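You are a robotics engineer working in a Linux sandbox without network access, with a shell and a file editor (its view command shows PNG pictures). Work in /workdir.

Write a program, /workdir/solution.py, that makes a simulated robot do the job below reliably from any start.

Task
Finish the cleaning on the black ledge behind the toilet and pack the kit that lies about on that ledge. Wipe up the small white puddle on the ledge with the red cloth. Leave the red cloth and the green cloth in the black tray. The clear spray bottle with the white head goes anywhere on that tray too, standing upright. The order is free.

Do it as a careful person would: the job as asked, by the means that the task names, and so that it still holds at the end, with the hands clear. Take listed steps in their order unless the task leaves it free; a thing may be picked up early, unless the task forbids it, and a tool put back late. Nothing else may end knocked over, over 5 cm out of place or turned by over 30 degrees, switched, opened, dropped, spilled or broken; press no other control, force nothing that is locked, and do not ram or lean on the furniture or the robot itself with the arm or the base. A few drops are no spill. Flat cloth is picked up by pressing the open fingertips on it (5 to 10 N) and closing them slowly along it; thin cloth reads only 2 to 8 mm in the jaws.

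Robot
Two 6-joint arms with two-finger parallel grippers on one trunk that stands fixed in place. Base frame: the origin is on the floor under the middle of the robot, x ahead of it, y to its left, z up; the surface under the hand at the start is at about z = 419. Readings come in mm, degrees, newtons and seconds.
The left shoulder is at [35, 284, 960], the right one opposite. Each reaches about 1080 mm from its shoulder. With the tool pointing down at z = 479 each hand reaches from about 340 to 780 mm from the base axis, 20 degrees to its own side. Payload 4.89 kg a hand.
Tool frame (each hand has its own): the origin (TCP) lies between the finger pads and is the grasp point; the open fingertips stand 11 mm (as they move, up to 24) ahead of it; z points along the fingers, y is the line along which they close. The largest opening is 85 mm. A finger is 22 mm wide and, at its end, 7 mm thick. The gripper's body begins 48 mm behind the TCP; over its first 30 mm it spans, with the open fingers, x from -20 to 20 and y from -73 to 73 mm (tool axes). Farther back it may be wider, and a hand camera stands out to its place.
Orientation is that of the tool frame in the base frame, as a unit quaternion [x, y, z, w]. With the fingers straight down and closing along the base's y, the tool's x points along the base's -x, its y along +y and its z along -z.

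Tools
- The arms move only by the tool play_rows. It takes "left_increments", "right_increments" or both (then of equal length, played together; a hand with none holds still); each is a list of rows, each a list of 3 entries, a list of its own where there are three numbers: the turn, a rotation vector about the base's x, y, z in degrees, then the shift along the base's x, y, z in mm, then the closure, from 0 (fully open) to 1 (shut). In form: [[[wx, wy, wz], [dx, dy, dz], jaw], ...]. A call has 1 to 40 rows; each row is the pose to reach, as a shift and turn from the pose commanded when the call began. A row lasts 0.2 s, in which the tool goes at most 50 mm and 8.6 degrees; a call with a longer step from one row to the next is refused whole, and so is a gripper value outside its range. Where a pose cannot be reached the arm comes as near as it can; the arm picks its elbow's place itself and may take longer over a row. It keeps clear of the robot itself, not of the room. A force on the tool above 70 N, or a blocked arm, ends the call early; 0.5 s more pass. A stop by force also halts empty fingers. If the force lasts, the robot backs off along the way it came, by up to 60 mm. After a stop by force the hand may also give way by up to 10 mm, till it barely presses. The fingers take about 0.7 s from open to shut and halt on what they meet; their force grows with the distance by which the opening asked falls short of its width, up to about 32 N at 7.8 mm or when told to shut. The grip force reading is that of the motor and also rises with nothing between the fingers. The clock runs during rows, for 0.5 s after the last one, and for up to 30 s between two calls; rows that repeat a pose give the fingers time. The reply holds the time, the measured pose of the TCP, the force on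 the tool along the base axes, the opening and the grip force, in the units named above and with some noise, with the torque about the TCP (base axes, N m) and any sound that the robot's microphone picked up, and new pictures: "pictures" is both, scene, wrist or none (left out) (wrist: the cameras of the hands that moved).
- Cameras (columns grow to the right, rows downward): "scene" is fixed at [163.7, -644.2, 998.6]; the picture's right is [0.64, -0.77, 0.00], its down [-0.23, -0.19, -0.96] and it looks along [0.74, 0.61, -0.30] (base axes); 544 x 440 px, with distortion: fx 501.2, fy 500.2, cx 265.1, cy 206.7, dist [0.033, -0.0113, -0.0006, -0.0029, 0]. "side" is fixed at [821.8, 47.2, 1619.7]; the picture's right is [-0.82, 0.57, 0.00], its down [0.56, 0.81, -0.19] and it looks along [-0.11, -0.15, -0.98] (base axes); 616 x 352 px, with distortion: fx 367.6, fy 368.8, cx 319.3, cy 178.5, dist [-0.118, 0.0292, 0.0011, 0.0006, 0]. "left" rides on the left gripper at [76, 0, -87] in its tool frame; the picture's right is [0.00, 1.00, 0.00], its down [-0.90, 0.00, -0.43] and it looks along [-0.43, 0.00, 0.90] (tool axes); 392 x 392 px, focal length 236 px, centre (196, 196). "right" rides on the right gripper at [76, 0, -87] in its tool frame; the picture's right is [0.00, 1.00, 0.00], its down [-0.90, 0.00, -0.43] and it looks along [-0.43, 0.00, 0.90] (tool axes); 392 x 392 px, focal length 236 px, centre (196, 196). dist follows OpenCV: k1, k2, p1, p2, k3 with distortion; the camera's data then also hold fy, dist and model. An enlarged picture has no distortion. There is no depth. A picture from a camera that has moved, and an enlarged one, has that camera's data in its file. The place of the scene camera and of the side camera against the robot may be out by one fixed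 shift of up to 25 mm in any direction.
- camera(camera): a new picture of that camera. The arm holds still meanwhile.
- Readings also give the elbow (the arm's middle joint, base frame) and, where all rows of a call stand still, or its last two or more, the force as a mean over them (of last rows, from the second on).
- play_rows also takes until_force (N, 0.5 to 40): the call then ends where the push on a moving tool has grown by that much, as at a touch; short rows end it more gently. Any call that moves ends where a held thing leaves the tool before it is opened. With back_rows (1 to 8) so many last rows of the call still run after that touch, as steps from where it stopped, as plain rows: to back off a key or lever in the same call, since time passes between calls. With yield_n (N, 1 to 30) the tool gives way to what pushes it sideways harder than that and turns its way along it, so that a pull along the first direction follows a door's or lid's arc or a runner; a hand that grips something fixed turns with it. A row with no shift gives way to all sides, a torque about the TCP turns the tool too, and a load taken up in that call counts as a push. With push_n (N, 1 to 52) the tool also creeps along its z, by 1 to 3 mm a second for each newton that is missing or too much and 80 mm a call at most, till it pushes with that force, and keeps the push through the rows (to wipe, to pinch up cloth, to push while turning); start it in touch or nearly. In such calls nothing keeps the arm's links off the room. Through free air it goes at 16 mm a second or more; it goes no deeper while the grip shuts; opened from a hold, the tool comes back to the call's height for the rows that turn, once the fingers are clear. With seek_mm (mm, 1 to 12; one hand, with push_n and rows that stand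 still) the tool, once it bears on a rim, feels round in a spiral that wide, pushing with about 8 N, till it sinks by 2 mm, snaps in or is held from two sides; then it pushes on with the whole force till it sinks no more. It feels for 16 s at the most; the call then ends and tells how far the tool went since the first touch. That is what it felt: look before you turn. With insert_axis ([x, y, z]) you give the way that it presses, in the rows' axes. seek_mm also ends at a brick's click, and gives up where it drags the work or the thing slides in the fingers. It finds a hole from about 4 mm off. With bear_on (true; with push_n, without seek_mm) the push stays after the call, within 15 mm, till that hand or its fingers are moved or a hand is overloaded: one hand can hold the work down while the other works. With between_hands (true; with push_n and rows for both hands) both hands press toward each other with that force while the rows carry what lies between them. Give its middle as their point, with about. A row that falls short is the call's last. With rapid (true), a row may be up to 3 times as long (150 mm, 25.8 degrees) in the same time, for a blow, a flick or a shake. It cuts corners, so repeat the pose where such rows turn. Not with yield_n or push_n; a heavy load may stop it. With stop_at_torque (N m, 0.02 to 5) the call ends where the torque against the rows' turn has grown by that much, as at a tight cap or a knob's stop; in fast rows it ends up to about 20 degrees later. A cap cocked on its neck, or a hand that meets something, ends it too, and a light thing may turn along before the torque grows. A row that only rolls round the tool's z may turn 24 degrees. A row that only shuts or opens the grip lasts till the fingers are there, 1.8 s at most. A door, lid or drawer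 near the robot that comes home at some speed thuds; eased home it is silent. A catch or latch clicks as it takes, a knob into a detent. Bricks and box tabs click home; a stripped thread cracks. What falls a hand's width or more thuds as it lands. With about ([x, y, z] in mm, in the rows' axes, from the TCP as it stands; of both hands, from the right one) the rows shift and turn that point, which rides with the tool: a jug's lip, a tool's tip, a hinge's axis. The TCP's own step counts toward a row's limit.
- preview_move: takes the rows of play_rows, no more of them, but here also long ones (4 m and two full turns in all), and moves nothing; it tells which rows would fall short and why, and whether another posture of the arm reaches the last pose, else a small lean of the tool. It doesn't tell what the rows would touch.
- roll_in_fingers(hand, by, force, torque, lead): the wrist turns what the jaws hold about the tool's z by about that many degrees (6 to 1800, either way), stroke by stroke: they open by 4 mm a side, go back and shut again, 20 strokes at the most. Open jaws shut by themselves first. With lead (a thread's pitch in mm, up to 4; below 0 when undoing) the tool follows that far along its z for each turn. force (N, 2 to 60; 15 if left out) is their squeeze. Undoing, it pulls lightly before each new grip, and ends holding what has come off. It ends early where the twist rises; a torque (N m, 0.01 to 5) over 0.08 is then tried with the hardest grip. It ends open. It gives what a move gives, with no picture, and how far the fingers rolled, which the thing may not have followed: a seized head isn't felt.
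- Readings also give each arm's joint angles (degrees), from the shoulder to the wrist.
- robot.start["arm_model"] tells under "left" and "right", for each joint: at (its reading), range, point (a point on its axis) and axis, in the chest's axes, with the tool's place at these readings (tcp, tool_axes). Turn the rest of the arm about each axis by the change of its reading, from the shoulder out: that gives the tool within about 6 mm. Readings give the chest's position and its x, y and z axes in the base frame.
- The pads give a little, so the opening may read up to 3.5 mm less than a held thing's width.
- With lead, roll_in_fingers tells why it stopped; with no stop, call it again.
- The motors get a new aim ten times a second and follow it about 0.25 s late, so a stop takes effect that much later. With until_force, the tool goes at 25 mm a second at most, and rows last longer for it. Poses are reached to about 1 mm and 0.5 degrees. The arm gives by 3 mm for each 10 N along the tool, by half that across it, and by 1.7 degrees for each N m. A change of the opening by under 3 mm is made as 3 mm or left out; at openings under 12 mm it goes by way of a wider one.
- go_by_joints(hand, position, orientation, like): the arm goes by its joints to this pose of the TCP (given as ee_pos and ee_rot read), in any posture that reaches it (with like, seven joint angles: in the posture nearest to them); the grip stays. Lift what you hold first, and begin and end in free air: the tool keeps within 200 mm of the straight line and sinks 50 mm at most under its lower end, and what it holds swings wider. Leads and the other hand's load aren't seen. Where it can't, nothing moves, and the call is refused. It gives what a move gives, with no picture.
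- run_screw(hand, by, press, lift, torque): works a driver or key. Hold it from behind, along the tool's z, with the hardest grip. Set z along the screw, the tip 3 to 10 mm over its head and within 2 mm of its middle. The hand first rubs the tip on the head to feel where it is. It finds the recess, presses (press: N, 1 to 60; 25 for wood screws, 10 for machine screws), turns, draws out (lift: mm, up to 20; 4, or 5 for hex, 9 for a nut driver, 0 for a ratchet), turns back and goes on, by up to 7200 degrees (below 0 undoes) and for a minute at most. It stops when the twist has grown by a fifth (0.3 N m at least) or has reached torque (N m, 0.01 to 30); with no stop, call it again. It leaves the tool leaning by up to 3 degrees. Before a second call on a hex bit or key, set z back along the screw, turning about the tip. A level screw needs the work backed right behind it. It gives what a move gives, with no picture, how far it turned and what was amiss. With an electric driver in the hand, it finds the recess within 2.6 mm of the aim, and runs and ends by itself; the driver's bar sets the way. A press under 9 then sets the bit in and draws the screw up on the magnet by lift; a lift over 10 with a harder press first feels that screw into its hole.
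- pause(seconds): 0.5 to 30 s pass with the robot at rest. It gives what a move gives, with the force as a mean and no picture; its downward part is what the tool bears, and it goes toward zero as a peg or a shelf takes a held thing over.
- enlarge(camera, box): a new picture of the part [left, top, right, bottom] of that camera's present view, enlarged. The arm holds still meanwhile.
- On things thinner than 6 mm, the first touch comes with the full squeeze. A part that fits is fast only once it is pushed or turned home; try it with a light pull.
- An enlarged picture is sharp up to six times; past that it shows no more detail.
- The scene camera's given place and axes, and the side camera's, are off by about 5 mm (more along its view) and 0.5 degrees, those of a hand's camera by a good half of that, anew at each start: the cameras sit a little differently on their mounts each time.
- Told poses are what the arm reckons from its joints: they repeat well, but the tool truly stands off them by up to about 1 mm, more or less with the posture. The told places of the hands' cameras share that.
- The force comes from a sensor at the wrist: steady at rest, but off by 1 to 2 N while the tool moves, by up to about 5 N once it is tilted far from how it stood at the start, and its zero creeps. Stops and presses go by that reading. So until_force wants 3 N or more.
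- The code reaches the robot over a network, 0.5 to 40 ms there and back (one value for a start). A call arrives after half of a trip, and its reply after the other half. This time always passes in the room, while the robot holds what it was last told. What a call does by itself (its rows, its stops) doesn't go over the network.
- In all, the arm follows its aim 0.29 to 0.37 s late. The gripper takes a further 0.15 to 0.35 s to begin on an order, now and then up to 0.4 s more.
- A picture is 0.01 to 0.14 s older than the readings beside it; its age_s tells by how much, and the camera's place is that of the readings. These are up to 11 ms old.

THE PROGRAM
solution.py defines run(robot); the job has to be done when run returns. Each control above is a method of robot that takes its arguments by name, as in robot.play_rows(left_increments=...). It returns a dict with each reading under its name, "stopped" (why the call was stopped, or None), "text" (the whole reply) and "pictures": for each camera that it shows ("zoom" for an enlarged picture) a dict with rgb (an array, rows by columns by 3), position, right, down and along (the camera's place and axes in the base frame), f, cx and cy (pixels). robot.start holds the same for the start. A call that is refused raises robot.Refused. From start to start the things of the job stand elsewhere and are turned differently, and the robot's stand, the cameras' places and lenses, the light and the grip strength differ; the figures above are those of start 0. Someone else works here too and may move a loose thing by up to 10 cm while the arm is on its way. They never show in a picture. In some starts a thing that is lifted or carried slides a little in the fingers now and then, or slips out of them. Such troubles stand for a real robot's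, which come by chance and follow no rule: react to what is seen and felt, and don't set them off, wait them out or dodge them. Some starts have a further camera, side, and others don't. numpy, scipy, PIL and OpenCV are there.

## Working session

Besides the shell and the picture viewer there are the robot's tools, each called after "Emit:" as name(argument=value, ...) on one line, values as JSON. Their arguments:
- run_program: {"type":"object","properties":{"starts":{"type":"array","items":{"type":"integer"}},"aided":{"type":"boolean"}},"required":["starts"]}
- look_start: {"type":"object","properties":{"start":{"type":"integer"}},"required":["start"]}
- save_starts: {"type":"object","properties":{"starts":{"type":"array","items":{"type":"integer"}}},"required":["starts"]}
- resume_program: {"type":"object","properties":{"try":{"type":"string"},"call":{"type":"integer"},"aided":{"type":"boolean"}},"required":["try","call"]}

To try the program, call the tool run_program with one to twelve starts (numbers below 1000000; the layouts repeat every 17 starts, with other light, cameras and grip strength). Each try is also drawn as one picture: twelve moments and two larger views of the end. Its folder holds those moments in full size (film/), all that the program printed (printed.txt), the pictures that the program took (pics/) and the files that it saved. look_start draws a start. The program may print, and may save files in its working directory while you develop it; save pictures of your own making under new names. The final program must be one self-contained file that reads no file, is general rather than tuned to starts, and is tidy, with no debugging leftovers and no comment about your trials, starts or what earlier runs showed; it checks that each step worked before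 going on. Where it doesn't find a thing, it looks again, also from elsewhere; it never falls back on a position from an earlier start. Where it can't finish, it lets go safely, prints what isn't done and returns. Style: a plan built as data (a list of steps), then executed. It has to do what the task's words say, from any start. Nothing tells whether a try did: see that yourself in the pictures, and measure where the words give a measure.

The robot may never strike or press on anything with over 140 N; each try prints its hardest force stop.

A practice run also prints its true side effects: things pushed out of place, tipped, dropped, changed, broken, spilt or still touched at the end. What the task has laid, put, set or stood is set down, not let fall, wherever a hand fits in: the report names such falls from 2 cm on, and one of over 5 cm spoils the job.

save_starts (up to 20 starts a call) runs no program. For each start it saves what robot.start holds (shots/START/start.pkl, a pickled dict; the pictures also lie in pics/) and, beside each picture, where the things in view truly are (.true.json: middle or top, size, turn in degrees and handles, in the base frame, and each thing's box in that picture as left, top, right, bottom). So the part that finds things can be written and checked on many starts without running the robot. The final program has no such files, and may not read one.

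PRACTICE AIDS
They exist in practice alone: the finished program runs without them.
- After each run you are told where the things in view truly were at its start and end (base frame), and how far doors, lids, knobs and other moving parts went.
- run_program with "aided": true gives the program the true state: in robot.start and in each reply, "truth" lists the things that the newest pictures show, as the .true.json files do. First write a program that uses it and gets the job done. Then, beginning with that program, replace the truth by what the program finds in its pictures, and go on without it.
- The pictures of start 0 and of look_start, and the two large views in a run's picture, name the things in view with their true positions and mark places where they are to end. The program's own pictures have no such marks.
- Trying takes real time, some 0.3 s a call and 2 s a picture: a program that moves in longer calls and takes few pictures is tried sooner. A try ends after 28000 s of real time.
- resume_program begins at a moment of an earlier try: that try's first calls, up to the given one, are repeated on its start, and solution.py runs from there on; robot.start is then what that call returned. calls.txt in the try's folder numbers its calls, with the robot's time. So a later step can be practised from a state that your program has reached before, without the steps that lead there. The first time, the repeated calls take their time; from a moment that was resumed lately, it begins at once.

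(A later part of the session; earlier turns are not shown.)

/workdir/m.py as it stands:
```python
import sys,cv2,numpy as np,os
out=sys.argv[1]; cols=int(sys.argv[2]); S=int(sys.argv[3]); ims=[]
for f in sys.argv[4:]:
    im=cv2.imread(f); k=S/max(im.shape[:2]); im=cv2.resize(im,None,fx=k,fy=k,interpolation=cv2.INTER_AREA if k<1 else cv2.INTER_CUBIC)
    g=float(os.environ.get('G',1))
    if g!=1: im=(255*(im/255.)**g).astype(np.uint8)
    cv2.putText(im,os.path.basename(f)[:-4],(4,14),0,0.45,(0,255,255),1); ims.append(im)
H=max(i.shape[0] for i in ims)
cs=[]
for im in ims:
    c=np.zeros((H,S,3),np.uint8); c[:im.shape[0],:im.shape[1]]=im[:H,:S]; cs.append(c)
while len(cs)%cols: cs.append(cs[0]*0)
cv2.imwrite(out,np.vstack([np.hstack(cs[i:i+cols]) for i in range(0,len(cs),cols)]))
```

```bash
cd /workdir; grep -v "^\[.*\] #.* t=" runs/009_start36/log.txt | cut -c1-190 | head -150
```

```text
[   0] ** find the ledge and the tray
[   6] #4 look p01_r_locate_ledge
[   8] #6 look p02_r_locate_ledge
[   8]     find_puddle  Patch(c=[803.  -58.4] yaw=27 half=[27.4 27.3] anchor=[777.8 -58.4])
[   8]     find_puddle  Patch(c=[801.9 -59.4] yaw=27 half=[27.6 27.5] anchor=[776.5 -59.4])
[   8]     find_ledge  Ledge(588.4 884.8 -496.8)
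[  10] #8 look p03_l_locate_tray
[  11]     fit_tray  Tray([770.8 240.6] 79.5), 29.986174
[  16] #11 look p04_r_locate
[  16]     find_cloth ['green'] Patch(c=[ 807.  -408.9] yaw=1 half=[67.5 96.6] anchor=[ 742.8 -408.9]), True
[  18] #13 look p05_r_locate
[  18]     find_bottle  [ 812.7 -286.4  588.4]
[  21] #15 look p06_r_locate
[  21]     find_cloth ['red'] Patch(c=[ 801.7 -192. ] yaw=10 half=[66.6 64.9] anchor=[ 738.8 -192. ]), True
[  23] #17 look p07_r_locate
[  23]     find_cloth ['red'] Patch(c=[ 803.6 -191.2] yaw=11 half=[65.8 64. ] anchor=[ 738.8 -191.2]), True
[  23] ** wipe up the puddle with the red cloth
[  24] #19 look p08_r_locate
[  24]     find_cloth ['red'] Patch(c=[ 803.6 -191.1] yaw=11 half=[65.8 63.9] anchor=[ 738.8 -191.1]), True
[  29] #22 look p09_l_locate_puddle
[  29]     find_puddle  Patch(c=[806.5 -61. ] yaw=27 half=[27.5 28.2] anchor=[780.8 -61. ])
[  35] #25 look p10_l_pinch
[  35]     find_cloth ['red'] Patch(c=[ 806.  -193.4] yaw=12 half=[63.8 62.4] anchor=[ 744.8 -193.4]), True
[ 489] #37 look p11_r_wipe
[ 489]     liquid_left  6004
[ 489] **   setback: some of the puddle is left
[ 511] ** wipe up the puddle with the red cloth
[ 927] #47 look p12_r_wipe
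[ 927]     liquid_left  6005
[ 927] **   setback: some of the puddle is left
[ 951] ** wipe up the puddle with the red cloth
[1393] #57 look p13_r_wipe
[1393]     liquid_left  5985
[1393] **   setback: some of the puddle is left
[1423] ** wipe up the puddle with the red cloth
[1839] #67 look p14_r_wipe
[1839]     liquid_left  6017
[1839] **   setback: some of the puddle is left
[1858] ** wipe up the puddle with the red cloth
[2125] #77 look p15_r_wipe
[2125]     liquid_left  6042
[2125] **   setback: some of the puddle is left
[2207] ** lay the red cloth in the tray
[2209] **   setback: the right hand fell short of its aim
[2209] ** lay the red cloth in the tray
[2213] #87 look p16_l_locate_tray
[2213]     fit_tray  Tray([770.8 240.5] 79.5), 31.557787
[2218] #90 look p17_r_locate
[2218]     find_cloth ['red'] Patch(c=[ 798.3 -184.2] yaw=-1 half=[52.8 54.5] anchor=[ 748.8 -184.2]), True
[2219]     packing ['red'] 1, [787.5 297.8 636.4  25.   -8. ]
[2226] #93 look p18_l_pinch
[2226]     find_cloth ['red'] Patch(c=[ 797.8 -183.6] yaw=0 half=[45. 48.] anchor=[ 754.8 -183.6]), True
[2300]     packing ['red'] 1, [787.5 297.8 636.4  25.   -8. ]
[2404] #100 look p19_r_check_tray
[2405]     fit_tray  Tray([763.8 236.7] 80.3), 18.96828
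[2486] #107 look p20_l_locate
[2486]     find_cloth ['red'] Patch(c=[804.9 286.7] yaw=-7 half=[55.1 52.1] anchor=[750.8 286.7]), True
[2486] ** stand the spray bottle on the tray
[2487] #109 look p21_l_locate_tray
[2488]     fit_tray  Tray([770.8 241.4] 79.5), 30.842583
[2492] #112 look p22_r_locate
[2493]     find_bottle  [ 808.3 -283.6  588.4]
[2493]     packing ['bottle'] -1, [815.3 151.8 687.4  60.    0. ]
[2496] #114 look p23_r_clasp
[2496]     find_bottle  [ 814.2 -282.   588.4]
[2499] #116 look p24_r_clasp
[2499]     find_bottle  [ 814.9 -285.5  588.4]
[2499]     find_bottle  [ 817.9 -284.2  588.4]
[2507]     packing ['bottle'] -1, [815.3 151.8 687.4  60.    0. ]
[2524] #122 look p25_l_check_tray
[2524]     fit_tray  Tray([770.3 242.2] 78.6), 16.100605
[2540] #128 look p26_l_locate
[2540]     find_bottle  [810.6 150.3 592.4]
[2540] ** lay the green cloth in the tray
[2542] #130 look p27_l_locate_tray
[2543]     fit_tray  Tray([770.8 240.8] 79.5), 31.3413
[2548] #133 look p28_r_locate
[2548]     find_cloth ['green'] Patch(c=[ 806.8 -408.7] yaw=0 half=[67. 97.] anchor=[ 742.8 -408.7]), True
[2549]     packing ['green'] -1, [712.6 222.4 644.9  25.  -16. ]
[2551] #135 look p29_r_pinch
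[2551]     find_cloth ['green'] Patch(c=[ 806.1 -411.5] yaw=0 half=[65. 98.] anchor=[ 744.8 -411.5]), True
[2628]     packing ['green'] -1, [712.6 222.4 644.9  25.  -16. ]
[2742] #142 look p30_l_check_tray
[2743]     fit_tray  Tray([769.3 242.8] 79.3), 16.355265
[2841] #150 look p31_l_locate
[2841]     find_cloth ['green'] Patch(c=[730.5 209.6] yaw=-17 half=[65.1 68.1] anchor=[668.8 209.6]), True
[2842] #152 look p32_l_locate_tray
[2843]     fit_tray  Tray([770.8 241.2] 79.5), 30.27713
[2844] #154 look p33_l_locate
[2844]     find_cloth ['red'] Patch(c=[814.4 294.9] yaw=0 half=[49. 52.] anchor=[762.8 294.9]), True
[2846] #156 look p34_l_locate
[2846]     find_cloth ['green'] Patch(c=[730.4 209.6] yaw=-16 half=[64.6 68.3] anchor=[668.8 209.6]), True
[2848] #158 look p35_l_locate
[2848]     find_bottle  [812.7 150.4 592.4]
[2848] ** wipe up the puddle with the red cloth
[2851] #160 look p36_l_locate
[2851]     find_cloth ['red'] Patch(c=[814.8 294.9] yaw=0 half=[49. 52.] anchor=[762.8 294.9]), True
[2854] #162 look p37_l_pinch
[2854]     find_cloth ['red'] Patch(c=[813.6 296. ] yaw=-9 half=[45.7 46.1] anchor=[764.8 296. ]), True
[3893] #175 look p38_r_wipe
[3893]     liquid_left  0
[3893] ** lay the red cloth in the tray
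[3951] #177 look p39_r_locate_tray
[3952]     fit_tray  Tray([768.3 243.8] 78.5), 22.46869
[3992] #179 look p40_r_locate_tray
[3992]     fit_tray  Tray([768.3 243.2] 78.5), 22.60027
[4028] #181 look p41_r_locate_tray
[4028]     fit_tray  Tray([748.8 121.6] 84.6), 15.673939
[4072] #183 look p42_r_locate_tray
[4073]     fit_tray  Tray([768.3 241.5] 78.5), 22.887058
[4142] #185 look p43_r_locate_tray
[4143]     fit_tray  Tray([ 747.8 -390.8] 2.7), 12.337519
[4205] #187 look p44_r_locate_tray
[4206]     fit_tray  Tray([ 709.3 -392.3] 90.8), 11.762606
[4206] **   setback: the tray was not found
[4255] ** lay the red cloth in the tray
[4334] #190 look p45_r_locate_tray
[4334]     fit_tray  Tray([769.3 244.2] 78.7), 22.471413
[4378] #192 look p46_r_locate_tray
[4379]     fit_tray  Tray([768.8 243.4] 77.9), 22.390316
[4428] #194 look p47_r_locate_tray
[4428]     fit_tray  Tray([748.8 121.7] 84.5), 16.267672
[4476] #196 look p48_r_locate_tray
[4476]     fit_tray  Tray([768.8 244.6] 79.0), 22.410126
[4568] #198 look p49_r_locate_tray
[4569]     fit_tray  Tray([ 747.8 -388.8] 3.4), 12.404183
[4658] #200 look p50_r_locate_tray
[4659]     fit_tray  Tray([ 707.8 -392.3] 91.5), 11.518807
[4659] **   setback: the tray was not found
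[4717] ** lay the red cloth in the tray
[4803] #203 look p51_r_locate_tray
[4803]     fit_tray  Tray([768.3 242.6] 77.9), 21.507465
[4851] #205 look p52_r_locate_tray
[4852]     fit_tray  Tray([768.3 243. ] 78.2), 22.391758
[4909] #207 look p53_r_locate_tray
[4910]     fit_tray  Tray([749.3 122. ] 85.0), 16.3259
[4961] #209 look p54_r_locate_tray
[4961]     fit_tray  Tray([768.8 242.3] 77.9), 22.250164
[5039] #211 look p55_r_locate_tray
[5040]     fit_tray  Tray([ 747.8 -390.3] 3.0), 12.258174
[5110] #213 look p56_r_locate_tray
[5111]     fit_tray  Tray([ 709.3 -393.3] 90.8), 11.575911
[5111] **   setback: the tray was not found
[5165] ** lay the red cloth in the tray
[5243] #216 look p57_r_locate_tray
[5244]     fit_tray  Tray([768.3 241.2] 78.5), 22.927599
[5294] #218 look p58_r_locate_tray
[5295]     fit_tray  Tray([768.8 245. ] 79.2), 22.501114
[5338] #220 look p59_r_locate_tray
[5339]     fit_tray  Tray([748.8 122. ] 84.3), 16.618696
```

```bash
cd /workdir; cat ends.py; python3 ends.py 009; for s in runs/009_*; do echo $s; grep "\*\*" $s/log.txt | cut -c1-100 | tr '\n' ';' | cut -c1-600; echo; done
```

```text
# ends.py RUNPREFIX : last overhead look + last slanting look + scene end view per start
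import sys,glob,cv2,numpy as np,re
rows=[]
for r in sorted(sum([glob.glob(f'runs/{a}*') for a in sys.argv[1:]],[])):
    P=sorted(glob.glob(r+'/p[0-9]*.png'),key=lambda f:int(re.search(r'/p(\d+)',f)[1])) or sorted(glob.glob(r+'/pics/*.png'))
    a=cv2.imread(P[-2])[::-1,::-1][100:300,70:320]; b=cv2.imread(P[-1])[::-1,::-1][90:250,96:296]
    s=cv2.imread(sorted(glob.glob(r+'/film/*.png'))[-1]); s=s[120:400,40:390]
    ims=[cv2.resize(i,(325,260),interpolation=cv2.INTER_CUBIC) for i in(a,b,s)]
    im=(255*(np.hstack(ims)/255.)**0.6).astype(np.uint8); cv2.putText(im,r[5:],(4,16),0,0.55,(0,255,255),1); rows.append(im)
while len(rows)%2: rows.append(rows[0]*0)
cv2.imwrite('v/a.png',np.vstack([np.hstack(rows[i:i+2]) for i in range(0,len(rows),2)]))
runs/009_start36
[   0] ** find the ledge and the tray;[  23] ** wipe up the puddle with the red cloth;[ 489] **   setback: some of the puddle is left;[ 511] ** wipe up the puddle with the red cloth;[ 927] **   setback: some of the puddle is left;[ 951] ** wipe up the puddle with the red cloth;[1393] **   setback: some of the puddle is left;[1423] ** wipe up the puddle with the red cloth;[1839] **   setback: some of the puddle is left;[1858] ** wipe up the puddle with the red cloth;[2125] **   setback: some of the puddle is left;[2207] ** lay the red cloth in the tray;[2209] **   setback: the right hand fell s

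runs/009_start38
[   0] ** find the ledge and the tray;[  22] ** wipe up the puddle with the red cloth;[ 474] ** lay the red cloth in the tray;[ 755] ** stand the spray bottle on the tray;[ 810] ** lay the green cloth in the tray;[1795] ** All done.;

runs/009_start39
[   0] ** find the ledge and the tray;[  23] ** wipe up the puddle with the red cloth;[ 544] ** lay the red cloth in the tray;[ 902] ** stand the spray bottle on the tray;[ 960] ** lay the green cloth in the tray;[1616] ** All done.;

runs/009_start40
[   0] ** find the ledge and the tray;[  25] ** wipe up the puddle with the red cloth;[ 533] ** lay the red cloth in the tray;[1200] ** stand the spray bottle on the tray;[1289] ** lay the green cloth in the tray;[1818] ** All done.;

runs/009_start41
[   0] ** find the ledge and the tray;[  26] ** wipe up the puddle with the red cloth;[ 514] ** lay the red cloth in the tray;[1211] ** stand the spray bottle on the tray;[1266] ** lay the green cloth in the tray;[1826] **   setback: the red cloth was not found on the ledge or the tray;[1835] ** lay the red cloth in the tray;[1853] **   setback: the red cloth was not found on the ledge or the tray;[1853] ** lay the red cloth in the tray;[1872] **   setback: the red cloth was not found on the ledge or the tray;[1872] ** lay the red cloth in the tray;[1889] **   setback: the red cloth was not fo

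runs/009_start42
[   0] ** find the ledge and the tray;[  24] ** wipe up the puddle with the red cloth;[ 485] ** lay the red cloth in the tray;[ 782] ** stand the spray bottle on the tray;[ 838] ** lay the green cloth in the tray;[1369] ** All done.;

runs/009_start43
[   0] ** find the ledge and the tray;[  28] ** wipe up the puddle with the red cloth;[ 523] ** lay the red cloth in the tray;[1222] ** stand the spray bottle on the tray;[1279] ** lay the green cloth in the tray;[1816] ** All done.;

runs/009_start44
[   0] ** find the ledge and the tray;[  24] ** wipe up the puddle with the red cloth;[ 469] ** lay the red cloth in the tray;[1102] ** stand the spray bottle on the tray;[1158] ** lay the green cloth in the tray;[1718] ** All done.;

runs/009_start45
[   0] ** find the ledge and the tray;[  28] ** wipe up the puddle with the red cloth;[ 545] ** lay the red cloth in the tray;[ 869] ** stand the spray bottle on the tray;[ 922] ** lay the green cloth in the tray;[1963] ** All done.;

runs/009_start46
[   0] ** find the ledge and the tray;[  28] ** wipe up the puddle with the red cloth;[ 520] ** lay the red cloth in the tray;[ 847] ** stand the spray bottle on the tray;[ 903] ** lay the green cloth in the tray;[1514] ** All done.;

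runs/009_start48
[   0] ** find the ledge and the tray;[  27] ** wipe up the puddle with the red cloth;[ 505] ** lay the red cloth in the tray;[ 768] ** stand the spray bottle on the tray;[ 873] ** lay the green cloth in the tray;[1508] ** All done.;

runs/009_start50
[   0] ** find the ledge and the tray;[  27] ** wipe up the puddle with the red cloth;[ 528] ** lay the red cloth in the tray;[1178] ** stand the spray bottle on the tray;[1274] ** lay the green cloth in the tray;[2136] **   setback: the red cloth was not found on the ledge or the tray;[2143] ** lay the red cloth in the tray;[2166] **   setback: the red cloth was not found on the ledge or the tray;[2166] ** lay the red cloth in the tray;[2188] **   setback: the red cloth was not found on the ledge or the tray;[2188] ** lay the red cloth in the tray;[2208] **   setback: the red cloth was not fo
```

View /workdir/v/a.png

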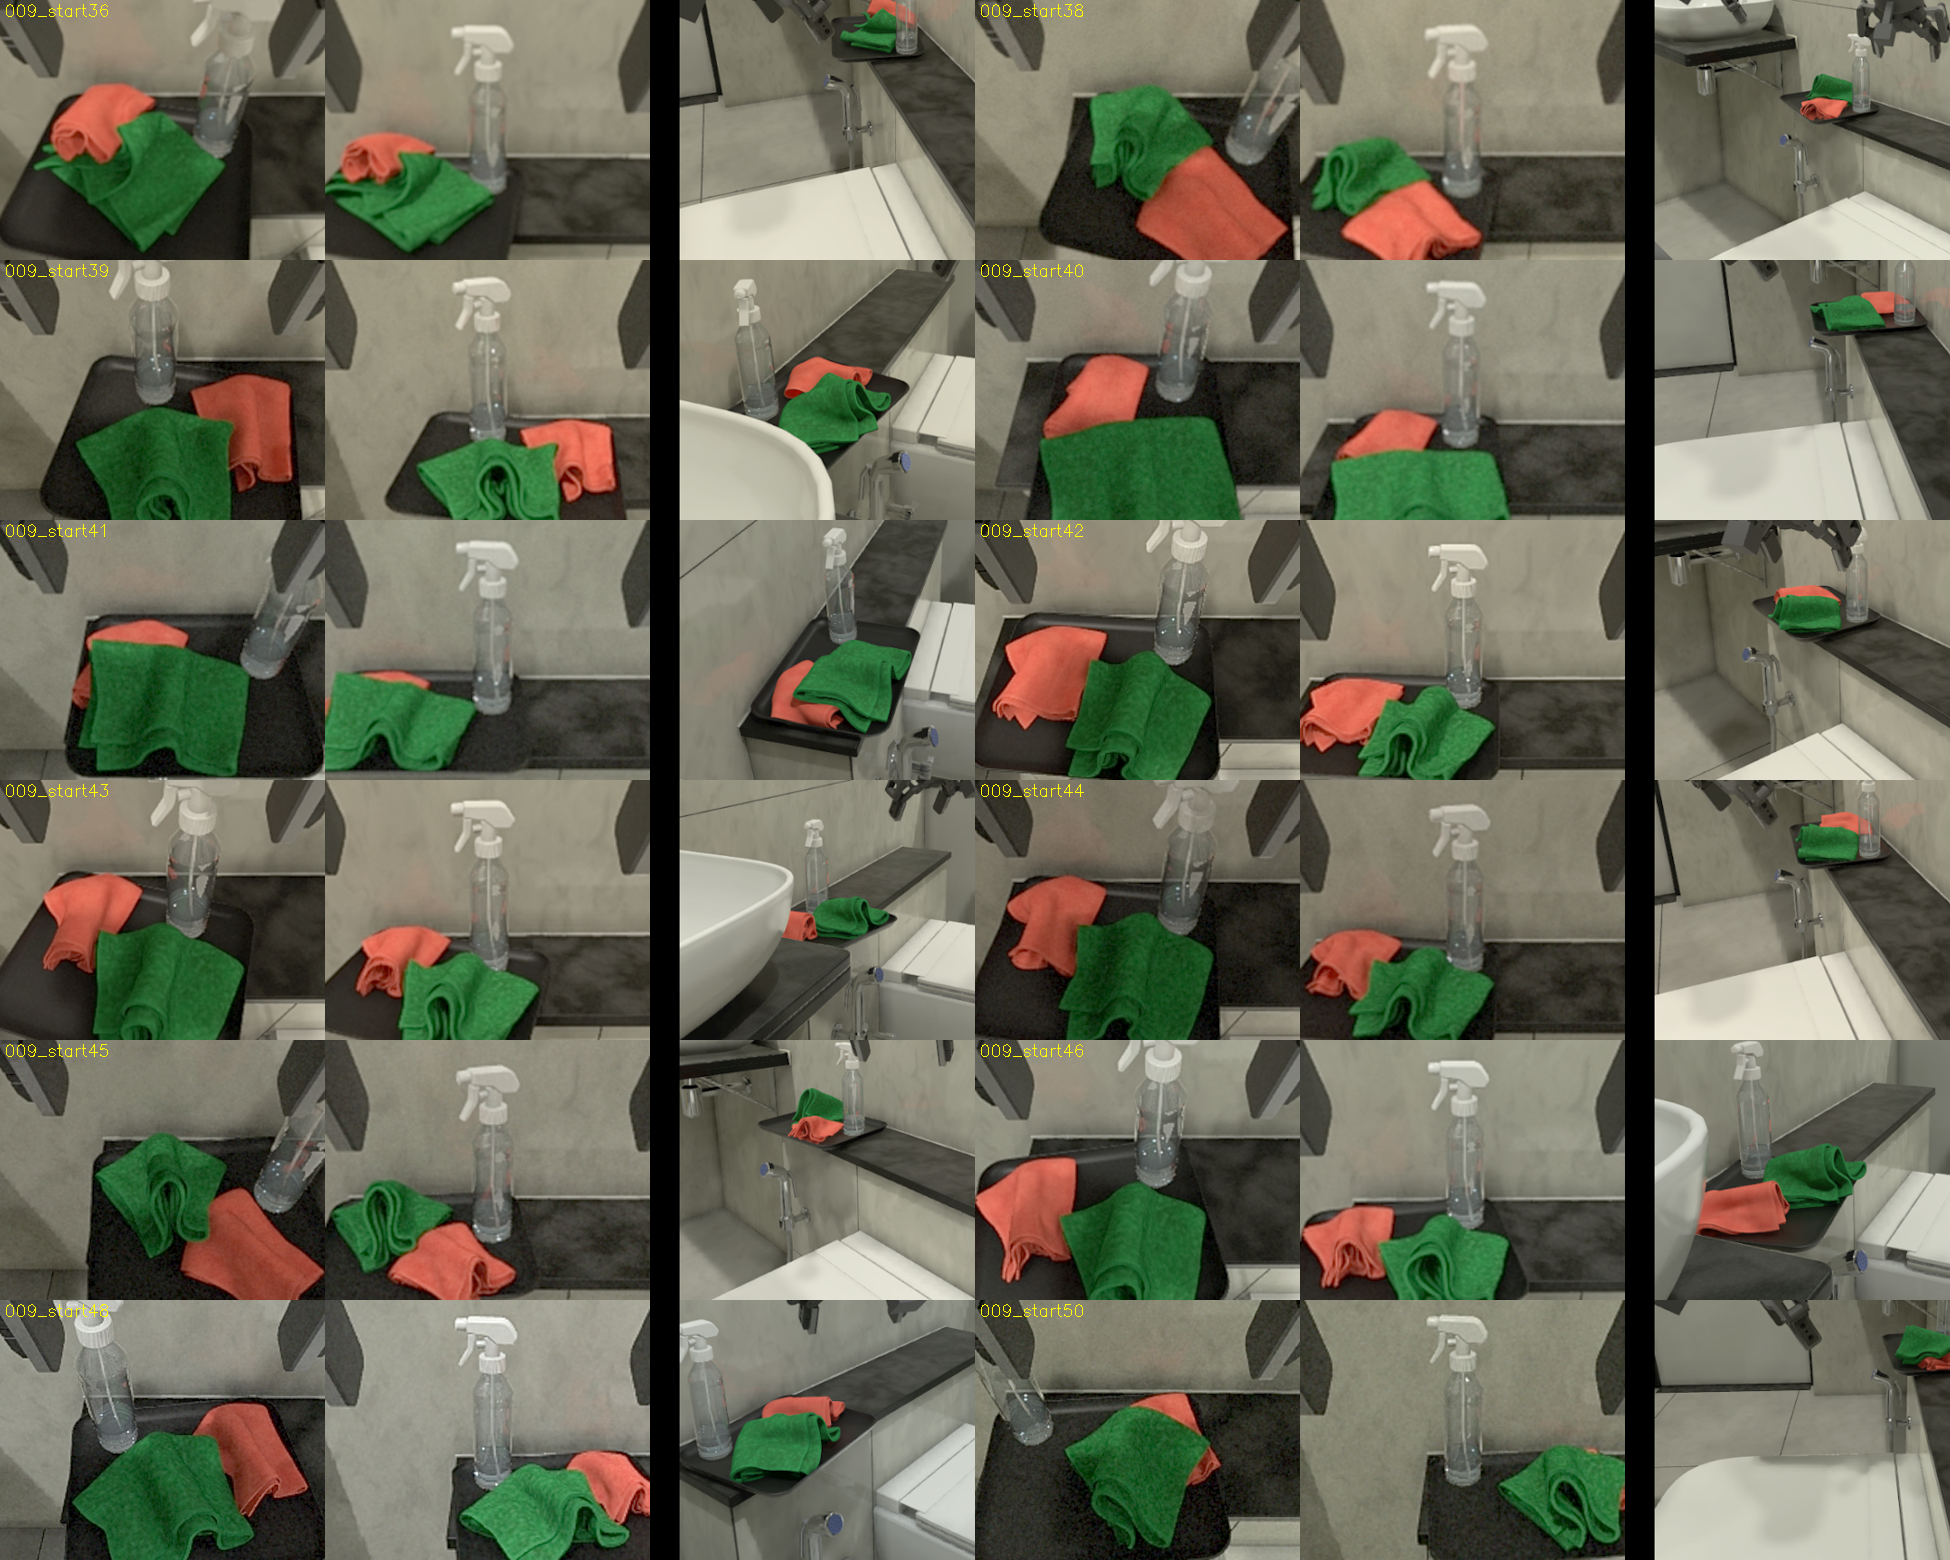

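```bash
cd /workdir; G=0.7 python3 m.py v/a.png 3 500 runs/009_start36/p09*.png runs/009_start36/p11*.png runs/009_start36/p38*.png runs/009_start36/p39*.png runs/009_start36/p41*.png runs/009_start36/p03*.png; grep " t=" runs/009_start36/log.txt | sed -n 14,34p | cut -c1-200;  grep " t=" runs/009_start36/log.txt | sed -n 62,72p | cut -c1-240
```

```text
[  33] #23 t=27.7 r travel<stand_by<make_way n=5 [ 478.4 -376.3  858.    28.    28. ] F=[-0.9, -0.2, 0.0] o=85.0  
[  35] #24 t=30.0 l travel<pinch<take n=8 [ 761.8 -183.1  702.9   30.     0.1] F=[0.7, -1.1, 1.1] o=85.0  
[  37] #26 t=31.7 l pinch<take<hold_with n=5 [ 782.  -182.8  637.8   30.     0.1] F=[0.6, -1.4, 1.2] o=85.0  
[  49] #27 t=33.9 l feel_down<pinch<take n=12 [ 782.8 -183.5  608.8   30.     0.1] F=[-0.1, -0.5, 2.4] o=85.0 stopped in row 9 (left hand): the force on the tool changed by as much as was asked; the c
[ 115] #28 t=39.4 l grip<pinch<take n=11 [ 782.3 -184.3  619.8   30.1   -0.2] F=[0.7, -2.4, 7.6] o=11.3  
[ 144] #29 t=41.0 l take<hold_with<wipe n=5 [ 780.8 -181.9  679.8   29.8   -0.1] F=[0.0, -1.2, 0.2] o=11.3  
[ 168] #30 t=42.5 l travel<wipe<<module> n=4 [ 796.4 -111.4  687.5   25.1    0.2] F=[-0.4, -1.3, 0.6] o=11.3  
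[ 193] #31 t=43.9 l wipe<<module><_run_code n=4 [ 796.7 -112.7  632.3   25.1    0.1] F=[-0.1, -1.1, 1.2] o=11.3  
[ 220] #32 t=45.3 l feel_down<wipe<<module> n=9 [ 797.2 -113.2  623.2   25.3   -0.3] F=[0.2, -0.7, 2.8] o=11.3 stopped in row 4 (left hand): the force on the tool changed by as much as was asked; the 
[ 401] #33 t=54.0 l wipe<<module><_run_code n=40 [ 796.9 -110.6  621.8   24.7    0.4] F=[0.1, 1.8, 6.3] o=11.3  
[ 430] #34 t=55.8 l wipe<<module><_run_code n=6 [ 795.6 -111.4  703.6   24.6    0.2] F=[-0.2, -0.7, 0.0] o=11.3  
[ 456] #35 t=57.5 l travel<wipe<<module> n=5 [ 782.  -182.6  687.1   30.     0.1] F=[0.5, -0.7, 0.6] o=11.3  
[ 488] #36 t=59.5 r travel<wipe<<module> n=7 [ 705.1 -412.1  838.7    9.9   -0.1] F=[-0.2, -0.1, 0.2] o=85.0  
[ 511] #38 t=61.0 l travel<recover<<module> n=4 [ 782.6 -183.1  687.4   30.     0.1] F=[0.3, -1.0, 0.6] o=11.3  
[ 554] #39 t=63.8 r travel<stand_by<make_way n=8 [ 534.2 -341.8  858.3   28.    28.2] F=[-1.5, -0.3, -0.4] o=85.0  
[ 579] #40 t=65.5 l travel<wipe<<module> n=5 [ 795.9 -112.2  687.6   25.1   -0.1] F=[-0.2, -1.4, 0.2] o=11.3  
[ 603] #41 t=66.9 l wipe<<module><_run_code n=4 [ 796.  -111.8  632.2   25.1   -0.1] F=[0.6, -0.5, 1.1] o=11.3  
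[ 630] #42 t=68.4 l feel_down<wipe<<module> n=9 [ 796.3 -112.3  622.8   25.1   -0.1] F=[0.1, -0.4, 2.8] o=11.3 stopped in row 5 (left hand): the force on the tool changed by as much as was asked; the 
[ 817] #43 t=77.0 l wipe<<module><_run_code n=40 [ 797.2 -111.6  621.6   25.2   -0.1] F=[0.7, 1.4, 5.3] o=11.3  
[ 857] #44 t=78.8 l wipe<<module><_run_code n=6 [ 796.5 -111.8  703.    24.7   -0.1] F=[0.1, -0.8, -0.1] o=11.3  
[ 888] #45 t=80.5 l travel<wipe<<module> n=5 [ 781.3 -183.8  687.9   30.4    0.2] F=[0.6, -1.1, 0.9] o=11.3  
[2124] #76 t=151.0 r travel<wipe<<module> n=7 [ 705.2 -412.4  838.6    9.9   -0.1] F=[-0.4, 0.4, 0.0] o=85.0  
[2140] #78 t=152.3 l travel<recover<<module> n=3 [ 782.1 -182.7  687.3   30.4    0.1] F=[0.5, -0.8, 0.0] o=11.3  
[2156] #79 t=153.8 l travel<put_back<<module> n=4 [ 781.8 -183.7  687.3   29.9    0.1] F=[-0.3, -0.8, 0.3] o=11.3  
[2170] #80 t=155.0 l set_down<put_back<<module> n=3 [ 781.  -183.1  662.8   29.9    0.1] F=[0.2, -1.0, 0.8] o=11.3  
[2190] #81 t=156.9 l feel_down<set_down<put_back n=6 [ 781.3 -183.3  632.7   29.9    0.1] F=[0.2, -0.7, 0.6] o=11.3  
[2200] #82 t=158.3 l grip<release<set_down n=4 [ 781.3 -183.2  632.6   29.9    0. ] F=[0.6, -0.7, 0.6] o=42.9  
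[2206] #83 t=160.0 l release<set_down<put_back n=5 [ 761.5 -182.8  702.4   29.9    0. ] F=[1.1, -0.4, 0.0] o=42.9  
[2207] #84 t=161.4 l grip<release<set_down n=1 [ 761.4 -182.8  702.5   29.9    0. ] F=[1.2, -0.4, 0.1] o=85.0  
[2209] #85 t=163.5 r travel<stand_by<make_way n=10 [ 573.1 -232.7  851.2   20.9   17.4] F=[-1.0, 0.1, -0.5] o=85.0  ['right hand out of reach, approached as far as the arm can: row 7 (row 7: the arm would meet the other arm; short by 36.0 m
[2212] #86 t=166.7 l travel<locate_tray<pack n=13 [705.1 240.3 838.4  10.    0.1] F=[0.6, -0.7, 0.1] o=85.0  
[2216] #88 t=169.2 l travel<stand_by<make_way n=7 [534.3 200.3 858.5  28.  -28.2] F=[1.1, -1.3, 0.4] o=85.0  
```

View /workdir/v/a.png

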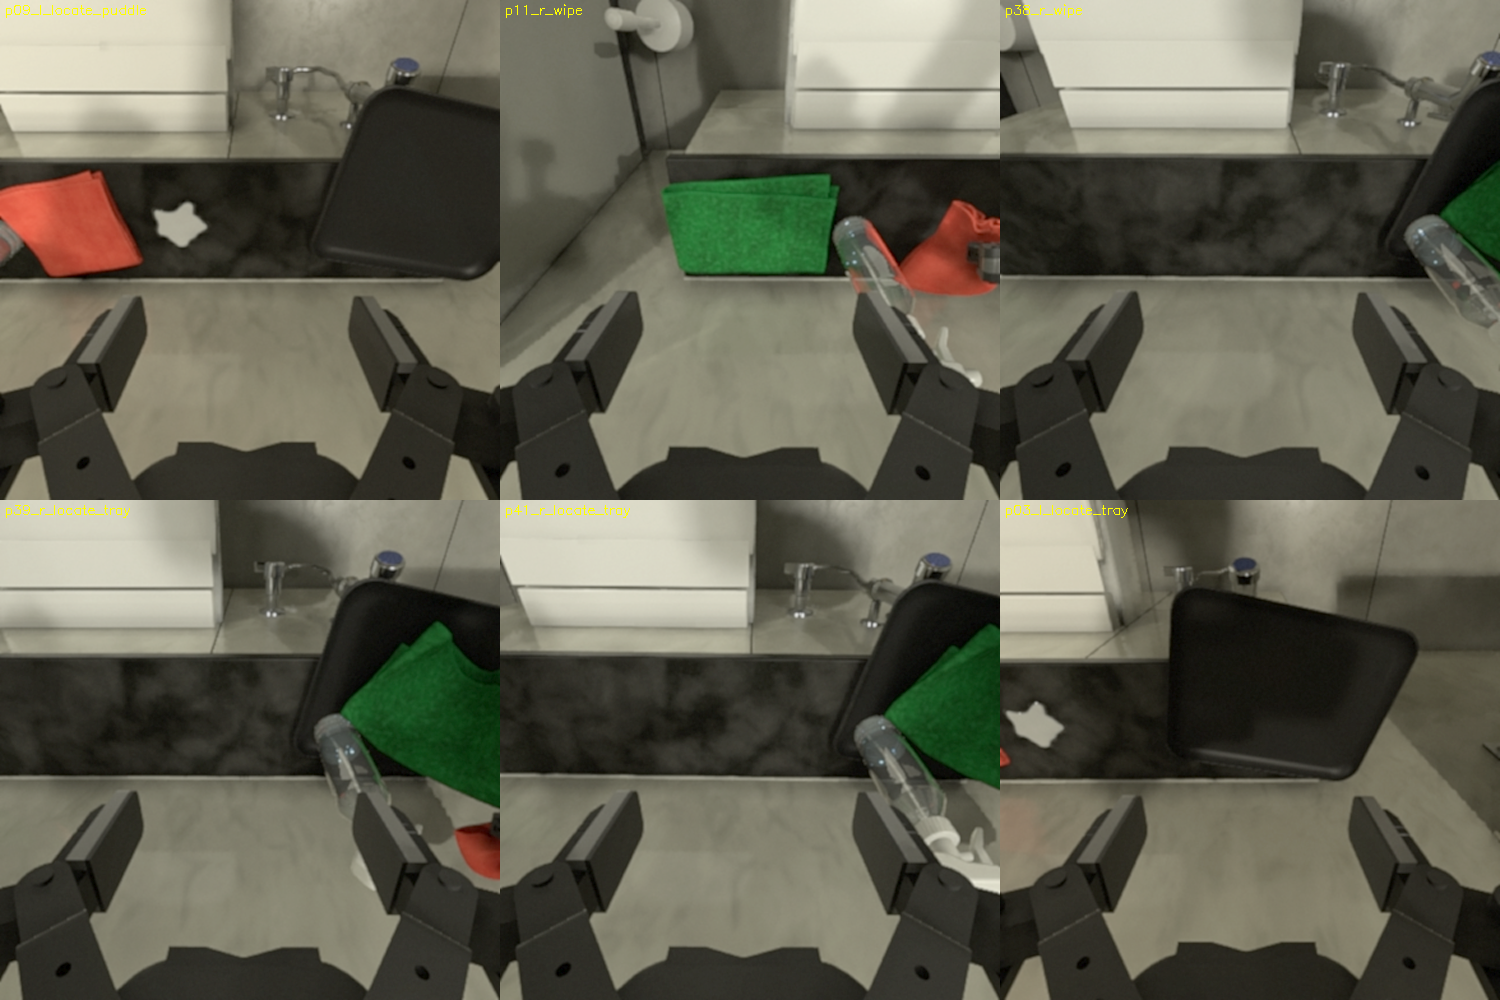

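```bash
cd /workdir; for s in 41 50; do echo == $s; grep -v " look p" runs/009_start$s/log.txt | grep -v " t=" | cut -c1-170 | sed -n 1,48p; done
```

```text
== 41
[   0] ** find the ledge and the tray
[   7]     find_puddle  Patch(c=[ 911.9 -108.1] yaw=27 half=[28.2 27.4] anchor=[ 886.2 -108.1])
[   7]     find_puddle  Patch(c=[ 914.6 -107.1] yaw=28 half=[28.1 27.9] anchor=[ 888.2 -107.1])
[   7]     find_ledge  Ledge(583.1 998.2 -546.9)
[  11]     fit_tray  Tray([895.7 114.4] 90.0), 50.887363
[  16]     find_cloth ['green'] Patch(c=[ 917.3 -459. ] yaw=3 half=[67.1 96.2] anchor=[ 854.2 -459. ]), True
[  19]     find_bottle  None
[  21]     find_bottle  [ 925.2 -331.6  583.1]
[  24]     find_cloth ['red'] Patch(c=[ 907.4 -242.8] yaw=12 half=[65.7 64.4] anchor=[ 846.2 -242.8]), False
[  26]     find_cloth ['red'] Patch(c=[ 912.7 -239.6] yaw=12 half=[65.4 63.9] anchor=[ 848.2 -239.6]), True
[  26] ** wipe up the puddle with the red cloth
[  28]     find_cloth ['red'] Patch(c=[ 913.2 -239.9] yaw=12 half=[65.5 63.7] anchor=[ 848.2 -239.9]), True
[  31]     find_puddle  Patch(c=[ 912.5 -108.1] yaw=27 half=[27.1 27.9] anchor=[ 886.2 -108.1])
[  35]     find_cloth ['red'] Patch(c=[ 915.  -241.7] yaw=13 half=[64.8 63.4] anchor=[ 852.2 -241.7]), True
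[ 514]     liquid_left  0
[ 514] ** lay the red cloth in the tray
[ 540]     fit_tray  Tray([895.2 113.3] 90.2), 46.98851
[ 541]     packing ['red'] 1, [893.  181.4 631.1  25.    0. ]
[ 542]     relay  [891.2 -82.  627.1  25.    0. ]
[ 775]     find_cloth ['red'] Patch(c=[908.1 -86.5] yaw=-2 half=[55.9 50. ] anchor=[854.2 -86.5]), True
[ 781]     find_cloth ['red'] Patch(c=[905.7 -89.5] yaw=-14 half=[48.5 44.7] anchor=[858.2 -89.5]), True
[ 942]     packing ['red'] 1, [901.  173.4 631.1  25.    0. ]
[1066]     fit_tray  Tray([893.7 122.1] 90.7), 20.075438
[1211]     find_cloth ['red'] Patch(c=[921.4 170.1] yaw=-17 half=[59.9 44.5] anchor=[864.2 170.1]), True
[1211] ** stand the spray bottle on the tray
[1214]     fit_tray  Tray([895.7 113.1] 90.0), 49.130398
[1219]     find_bottle  [ 924.6 -332.9  583.1]
[1219]     packing ['bottle'] -1, [925.7  33.1 682.1  60.    0. ]
[1223]     find_bottle  [ 928.6 -337.9  583.1]
[1226]     find_bottle  [ 928.8 -333.6  583.1]
[1226]     find_bottle  [ 923.7 -334.2  583.1]
[1234]     packing ['bottle'] -1, [925.7  33.1 682.1  60.    0. ]
[1249]     fit_tray  Tray([894.7 111.7] 90.5), 15.4626255
[1266]     find_bottle  [923.6  29.5 587.1]
[1266] ** lay the green cloth in the tray
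[1269]     fit_tray  Tray([895.2 113.9] 89.8), 43.36821
[1275]     find_cloth ['green'] Patch(c=[ 917.1 -458.8] yaw=2 half=[66.7 96.5] anchor=[ 854.2 -458.8]), True
[1275]     packing ['green'] -1, [851.4 154.  639.3  30.    0. ]
[1278]     find_cloth ['green'] Patch(c=[ 918.7 -460.4] yaw=3 half=[65.9 98.3] anchor=[ 856.2 -460.4]), True
[1440]     packing ['green'] -1, [851.4 154.  639.6  30.    0. ]
[1624]     fit_tray  Tray([895.2 110.4] 90.3), 11.649528
[1809]     find_cloth ['green'] Patch(c=[867.6 143.9] yaw=-2 half=[63.9 80.6] anchor=[806.2 143.9]), True
[1812]     fit_tray  Tray([895.2 114.1] 90.0), 42.61386
[1814]     find_cloth ['red'] None, False
[1817]     find_cloth ['red'] None, False
[1821]     find_cloth ['red'] None, False
[1824]     find_cloth ['red'] None, False
[1826]     find_cloth ['red'] None, False
== 50
[   0] ** find the ledge and the tray
[   7]     find_puddle  Patch(c=[954.8  36.2] yaw=27 half=[27.9 26.6] anchor=[929.   36.2])
[   7]     find_puddle  Patch(c=[956.1  37.6] yaw=28 half=[28.  27.2] anchor=[930.   37.6])
[   7]     find_ledge  Ledge(584.4 1041.0 -403.0)
[  11]     fit_tray  Tray([929.  264.6] 95.5), 37.199745
[  16]     find_cloth ['green'] Patch(c=[ 962.9 -310.9] yaw=2 half=[67.6 96.6] anchor=[ 899.  -310.9]), True
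[  19]     find_bottle  None
[  21]     find_bottle  [ 967.  -185.5  584.4]
[  24]     find_cloth ['red'] Patch(c=[955.6 -94.2] yaw=12 half=[66.4 63.9] anchor=[894.  -94.2]), False
[  27]     find_cloth ['red'] Patch(c=[959.1 -92.8] yaw=11 half=[66.1 64.2] anchor=[895.  -92.8]), True
[  27] ** wipe up the puddle with the red cloth
[  28]     find_cloth ['red'] Patch(c=[959.5 -92.8] yaw=11 half=[66.1 64.3] anchor=[895.  -92.8]), True
[  33]     find_puddle  Patch(c=[960.5  37.2] yaw=27 half=[27.5 28.2] anchor=[935.   37.2])
[  40]     find_cloth ['red'] Patch(c=[959.5 -93.4] yaw=12 half=[65.1 63.2] anchor=[897.  -93.4]), True
[ 528]     liquid_left  0
[ 528] ** lay the red cloth in the tray
[ 564]     fit_tray  Tray([929. 265.] 95.0), 36.937122
[ 565]     packing ['red'] 1, [931.3 211.9 632.4  25.    8. ]
[ 565]     relay  [933.1  24.9 628.4  30.    8. ]
[ 781]     find_cloth ['red'] Patch(c=[958.5  16.5] yaw=3 half=[60.4 49.6] anchor=[901.   16.5]), True
[ 783]     find_cloth ['red'] Patch(c=[951.6  17.6] yaw=19 half=[51.3 45.3] anchor=[899.   17.6]), True
[ 916]     packing ['red'] 1, [940.3 205.  632.4  25.    8. ]
[1040]     fit_tray  Tray([926. 259.] 94.2), 20.548103
[1178]     find_cloth ['red'] Patch(c=[960.8 203.1] yaw=8 half=[59.8 42.5] anchor=[901.  203.1]), True
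[1178] ** stand the spray bottle on the tray
[1180]     fit_tray  Tray([928.5 264.7] 95.3), 37.42446
[1186]     find_bottle  [ 965.9 -186.8  584.4]
[1186]     packing ['bottle'] 1, [980.8 349.9 683.4  60.    0. ]
[1190]     find_bottle  [ 970.4 -186.   584.4]
[1193]     find_bottle  [ 972.5 -185.7  584.4]
[1193]     find_bottle  [ 970.8 -185.7  584.4]
[1202]     relay  [926.   10.  679.4  60.    0. ]
[1228]     find_bottle  [927.1   9.  584.4]
[1231]     find_bottle  [925.8   9.2 584.4]
[1234]     find_bottle  [924.   10.  584.4]
[1235]     find_bottle  [924.1  10.3 584.4]
[1244]     packing ['bottle'] 1, [980.8 349.9 683.4  60.    0. ]
[1259]     fit_tray  Tray([927. 259.] 94.7), 17.838257
[1274]     find_bottle  [982.9 348.9 588.4]
[1274] ** lay the green cloth in the tray
[1277]     fit_tray  Tray([929.  264.2] 95.5), 37.370747
[1282]     find_cloth ['green'] Patch(c=[ 963.  -311.1] yaw=2 half=[67.5 96.8] anchor=[ 899.  -311.1]), True
[1283]     packing ['green'] 1, [888.2 229.5 640.8  25.    8. ]
[1285]     find_cloth ['green'] Patch(c=[ 963.3 -312.6] yaw=1 half=[65.6 98.7] anchor=[ 901.  -312.6]), True
[1458]     relay  [932.   10.  636.9  30.    0. ]
[1696]     find_cloth ['green'] Patch(c=[948.2   2. ] yaw=26 half=[65.6 73.4] anchor=[889.   2.]), True
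[1699]     find_cloth ['green'] Patch(c=[942.9  -0.7] yaw=29 half=[61.3 67.9] anchor=[889.   -0.7]), True
[1845]     packing ['green'] 1, [891.1 221.6 642.   25.    8. ]
```

```bash
cd /workdir; cat fake.py; cat m.py
```

```text
import glob,pickle,time,sys
exec(''.join(open(f'src/{n}.py').read() for n in('a_head','b_vision','c_room','d_job')))
import os
W_OUT,W_FREE,W_OV=map(float,os.environ.get('WW','80 1500 2500').split())
np.set_printoptions(precision=0,suppress=True,linewidth=200)
LAY={0:((0,0),(835,182),-95),1:((50,0),(864,159),-98),2:((-50,50),(769,242),79),3:((100,100),(919,270),-2),4:((50,100),(869,223),-103),5:((-50,50),(775,221),-101),6:((100,100),(921,206),179),7:((50,0),(892,117),-90),8:((50,0),(885,105),-94),9:((0,50),(816,199),-106),10:((50,50),(882,170),-97),11:((50,100),(879,224),96),13:((100,-50),(909,47),-95),14:((100,50),(923,169),97),15:((0,0),(843,109),90),16:((100,150),(925,266),95)}
def rect(c,h,yaw):
    return np.array(c)+grid(np.arange(-h[0],h[0],3.),np.arange(-h[1],h[1],3.))@np.array(heading(yaw))
class W: pass
class FakeView:
    def __init__(s,h): s.eye=h.pose[:3]
class Robot:
    class Refused(Exception): pass
    def __init__(s):
        s.p={'left':np.array([580,190,900.]),'right':np.array([580,-300,870.])}; s.R={h:Rotation.from_quat([0,1,0,0]) for h in s.p}; s.o={h:85 for h in s.p}; s.t=0; s.tc=0; s.start=s.rep(None); s.held={}
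    def rep(s,stop):
        d={'stopped':stop}
        for h in s.p: d.update({h+'_ee_pos':s.p[h].tolist(),h+'_ee_rot':s.R[h].as_quat(),h+'_opening':s.o[h]})
        return d
    def play_rows(s,pictures,until_force=None,push_n=None,insert_axis=None,**k):
        (h,rows),=k.items(); h=h.split('_')[0]; assert len(rows)<=40
        w=np.array([[0,0,0]]+[r[0] for r in rows]); d=np.array([[0,0,0]]+[r[1] for r in rows])
        assert np.linalg.norm(np.diff(d,axis=0),axis=1).max()<=50 and np.linalg.norm(np.diff(w,axis=0),axis=1).max()<8.6
        s.t+=.5+.2*len(rows); s.tc+=(.5+.2*len(rows))*any(n!='bottle' for n,_ in s.held.values())
        s.p[h]=s.p[h]+d[-1]*(0.5 if until_force else 1); s.R[h]=Rotation.from_rotvec(w[-1],degrees=True)*s.R[h]; j=rows[-1][2]
        a=s.R[h].as_matrix()[:,1]; yaw=np.degrees(np.arctan2(-a[0],a[1])); M=np.array(heading(yaw)); p=s.p[h][:2]
        if j==1 and h not in s.held:
            n=min(W.things,key=lambda n:np.linalg.norm(W.things[n].mean(0)-p)); s.held[h]=(n,(W.things.pop(n)-p)@M.T); s.o[h]=45 if n=='bottle' else 12
            W.log.append(f'{h[0]}-take {n} {s.p[h][:2]-W.o} y{yaw:.0f} t{np.degrees(np.arccos(-s.R[h].as_matrix()[2,2])):.0f}')
        if j<1 and h in s.held:
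            n,P=s.held.pop(h); c=P.mean(0); W.things[n]=p+(c+(P-c)*([1,.97] if n in W.done else [.97,.8]))@M; W.done.add(n); s.o[h]=85
            W.log.append(f'{h[0]}-put {s.p[h][:2]-W.o} y{yaw:.0f} t{np.degrees(np.arccos(-s.R[h].as_matrix()[2,2])):.0f}')
        if push_n and j==1 and d.any(): W.log.append(f'wipe x{p[0]-W.o[0]-856:.0f} y{p[1]+d[:,1].min()-W.o[1]+109:.0f}..{p[1]+d[:,1].max()-W.o[1]+109:.0f} yaw{yaw:.0f}')
        return s.rep('touch' if until_force else None)
Hand.look=lambda s:FakeView(s)
find_ledge=lambda v:W.ledge
fit_tray=lambda v,l:(W.tray,40)
tray_scores=lambda *a:np.array([40])
find_cloth=lambda v,l,n,h:(Patch(W.things[n]),True)
find_puddle=lambda v,l:W.puddle
liquid_left=lambda *a:0
find_bottle=lambda v,l,t,near=None:at_height(W.things['bottle'][0],floor_height(l,t,W.things['bottle'][0]))
def setup(k,rng=None):
    o,c,yaw=LAY[k]; o=np.array(o,float); W.o=o; W.log=[]; W.done=set()
    W.ledge=Ledge(589,942+o[0],-548+o[1]); W.tray=Tray(np.array(c,float),yaw); W.puddle=Patch(rect(o+(856,-109),(30,30),0))
    W.things={'red':rect(o+(860,-241),(64,63),11),'green':rect(o+(864,-463),(67,97),1),'bottle':(o+(870,-335))[None]}
def draw():
    im=np.full((330,420,3),255,np.uint8); f=lambda P:tuple(np.int32([W.ledge.left+130-P[1],W.ledge.wall+20-P[0]]).tolist())
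    cv2.rectangle(im,f((W.ledge.wall,W.ledge.left)),f((W.ledge.front,W.ledge.right)),(200,200,200),-1)
    for P in W.tray.centre+tray_outline()[0]@np.array(heading(W.tray.yaw)): cv2.circle(im,f(P),2,(0,0,0),-1)
    for n,col in(('red',(0,0,255)),('green',(0,160,0))):
        for P in W.things.get(n,[]): cv2.circle(im,f(P),0,col,-1)
    cv2.circle(im,f(W.things['bottle'][0]),23,(255,0,0),2); return im
if __name__=='__main__':
    import builtins; ims=[]; ALL=[]
    for k in map(int,sys.argv[1:]) if sys.argv[1:] else LAY:
        setup(k); r=Robot(); out=[]; t=time.time()
        print=lambda s:out.append(s) if 'setback' in s or 'DONE' in s else 0
        run(r); T=W.things; M=[np.mean(W.tray.inset(T[n])<0)*100 for n in('red','green')]+[np.mean(Patch(T['green']).distance(T['red'])<3)*100,(sum('put' in l for l in W.log)-3)*10]; ALL.append(M)
        if 'Q' not in os.environ: builtins.print(k,np.array(M),f'sim {r.t:.0f} held {r.tc:.0f} cpu {time.time()-t:.1f}',' | '.join(W.log),out[:4])
        im=draw(); cv2.putText(im,str(k),(5,300),0,1,(0,0,0),2); ims.append(im)
    while len(ims)%4: ims.append(ims[0]*0)
    cv2.imwrite('v/a.png',np.vstack([np.hstack(ims[i:i+4]) for i in range(0,len(ims),4)]))
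    builtins.print('mean/max outside red, green, overlap, 10*extra puts',np.mean(ALL,0).round(1).tolist(),np.max(ALL,0))
import sys,cv2,numpy as np,os
out=sys.argv[1]; cols=int(sys.argv[2]); S=int(sys.argv[3]); ims=[]
for f in sys.argv[4:]:
    im=cv2.imread(f); k=S/max(im.shape[:2]); im=cv2.resize(im,None,fx=k,fy=k,interpolation=cv2.INTER_AREA if k<1 else cv2.INTER_CUBIC)
    g=float(os.environ.get('G',1))
    if g!=1: im=(255*(im/255.)**g).astype(np.uint8)
    cv2.putText(im,os.path.basename(f)[:-4],(4,14),0,0.45,(0,255,255),1); ims.append(im)
H=max(i.shape[0] for i in ims)
cs=[]
for im in ims:
    c=np.zeros((H,S,3),np.uint8); c[:im.shape[0],:im.shape[1]]=im[:H,:S]; cs.append(c)
while len(cs)%cols: cs.append(cs[0]*0)
cv2.imwrite(out,np.vstack([np.hstack(cs[i:i+cols]) for i in range(0,len(cs),cols)]))
```

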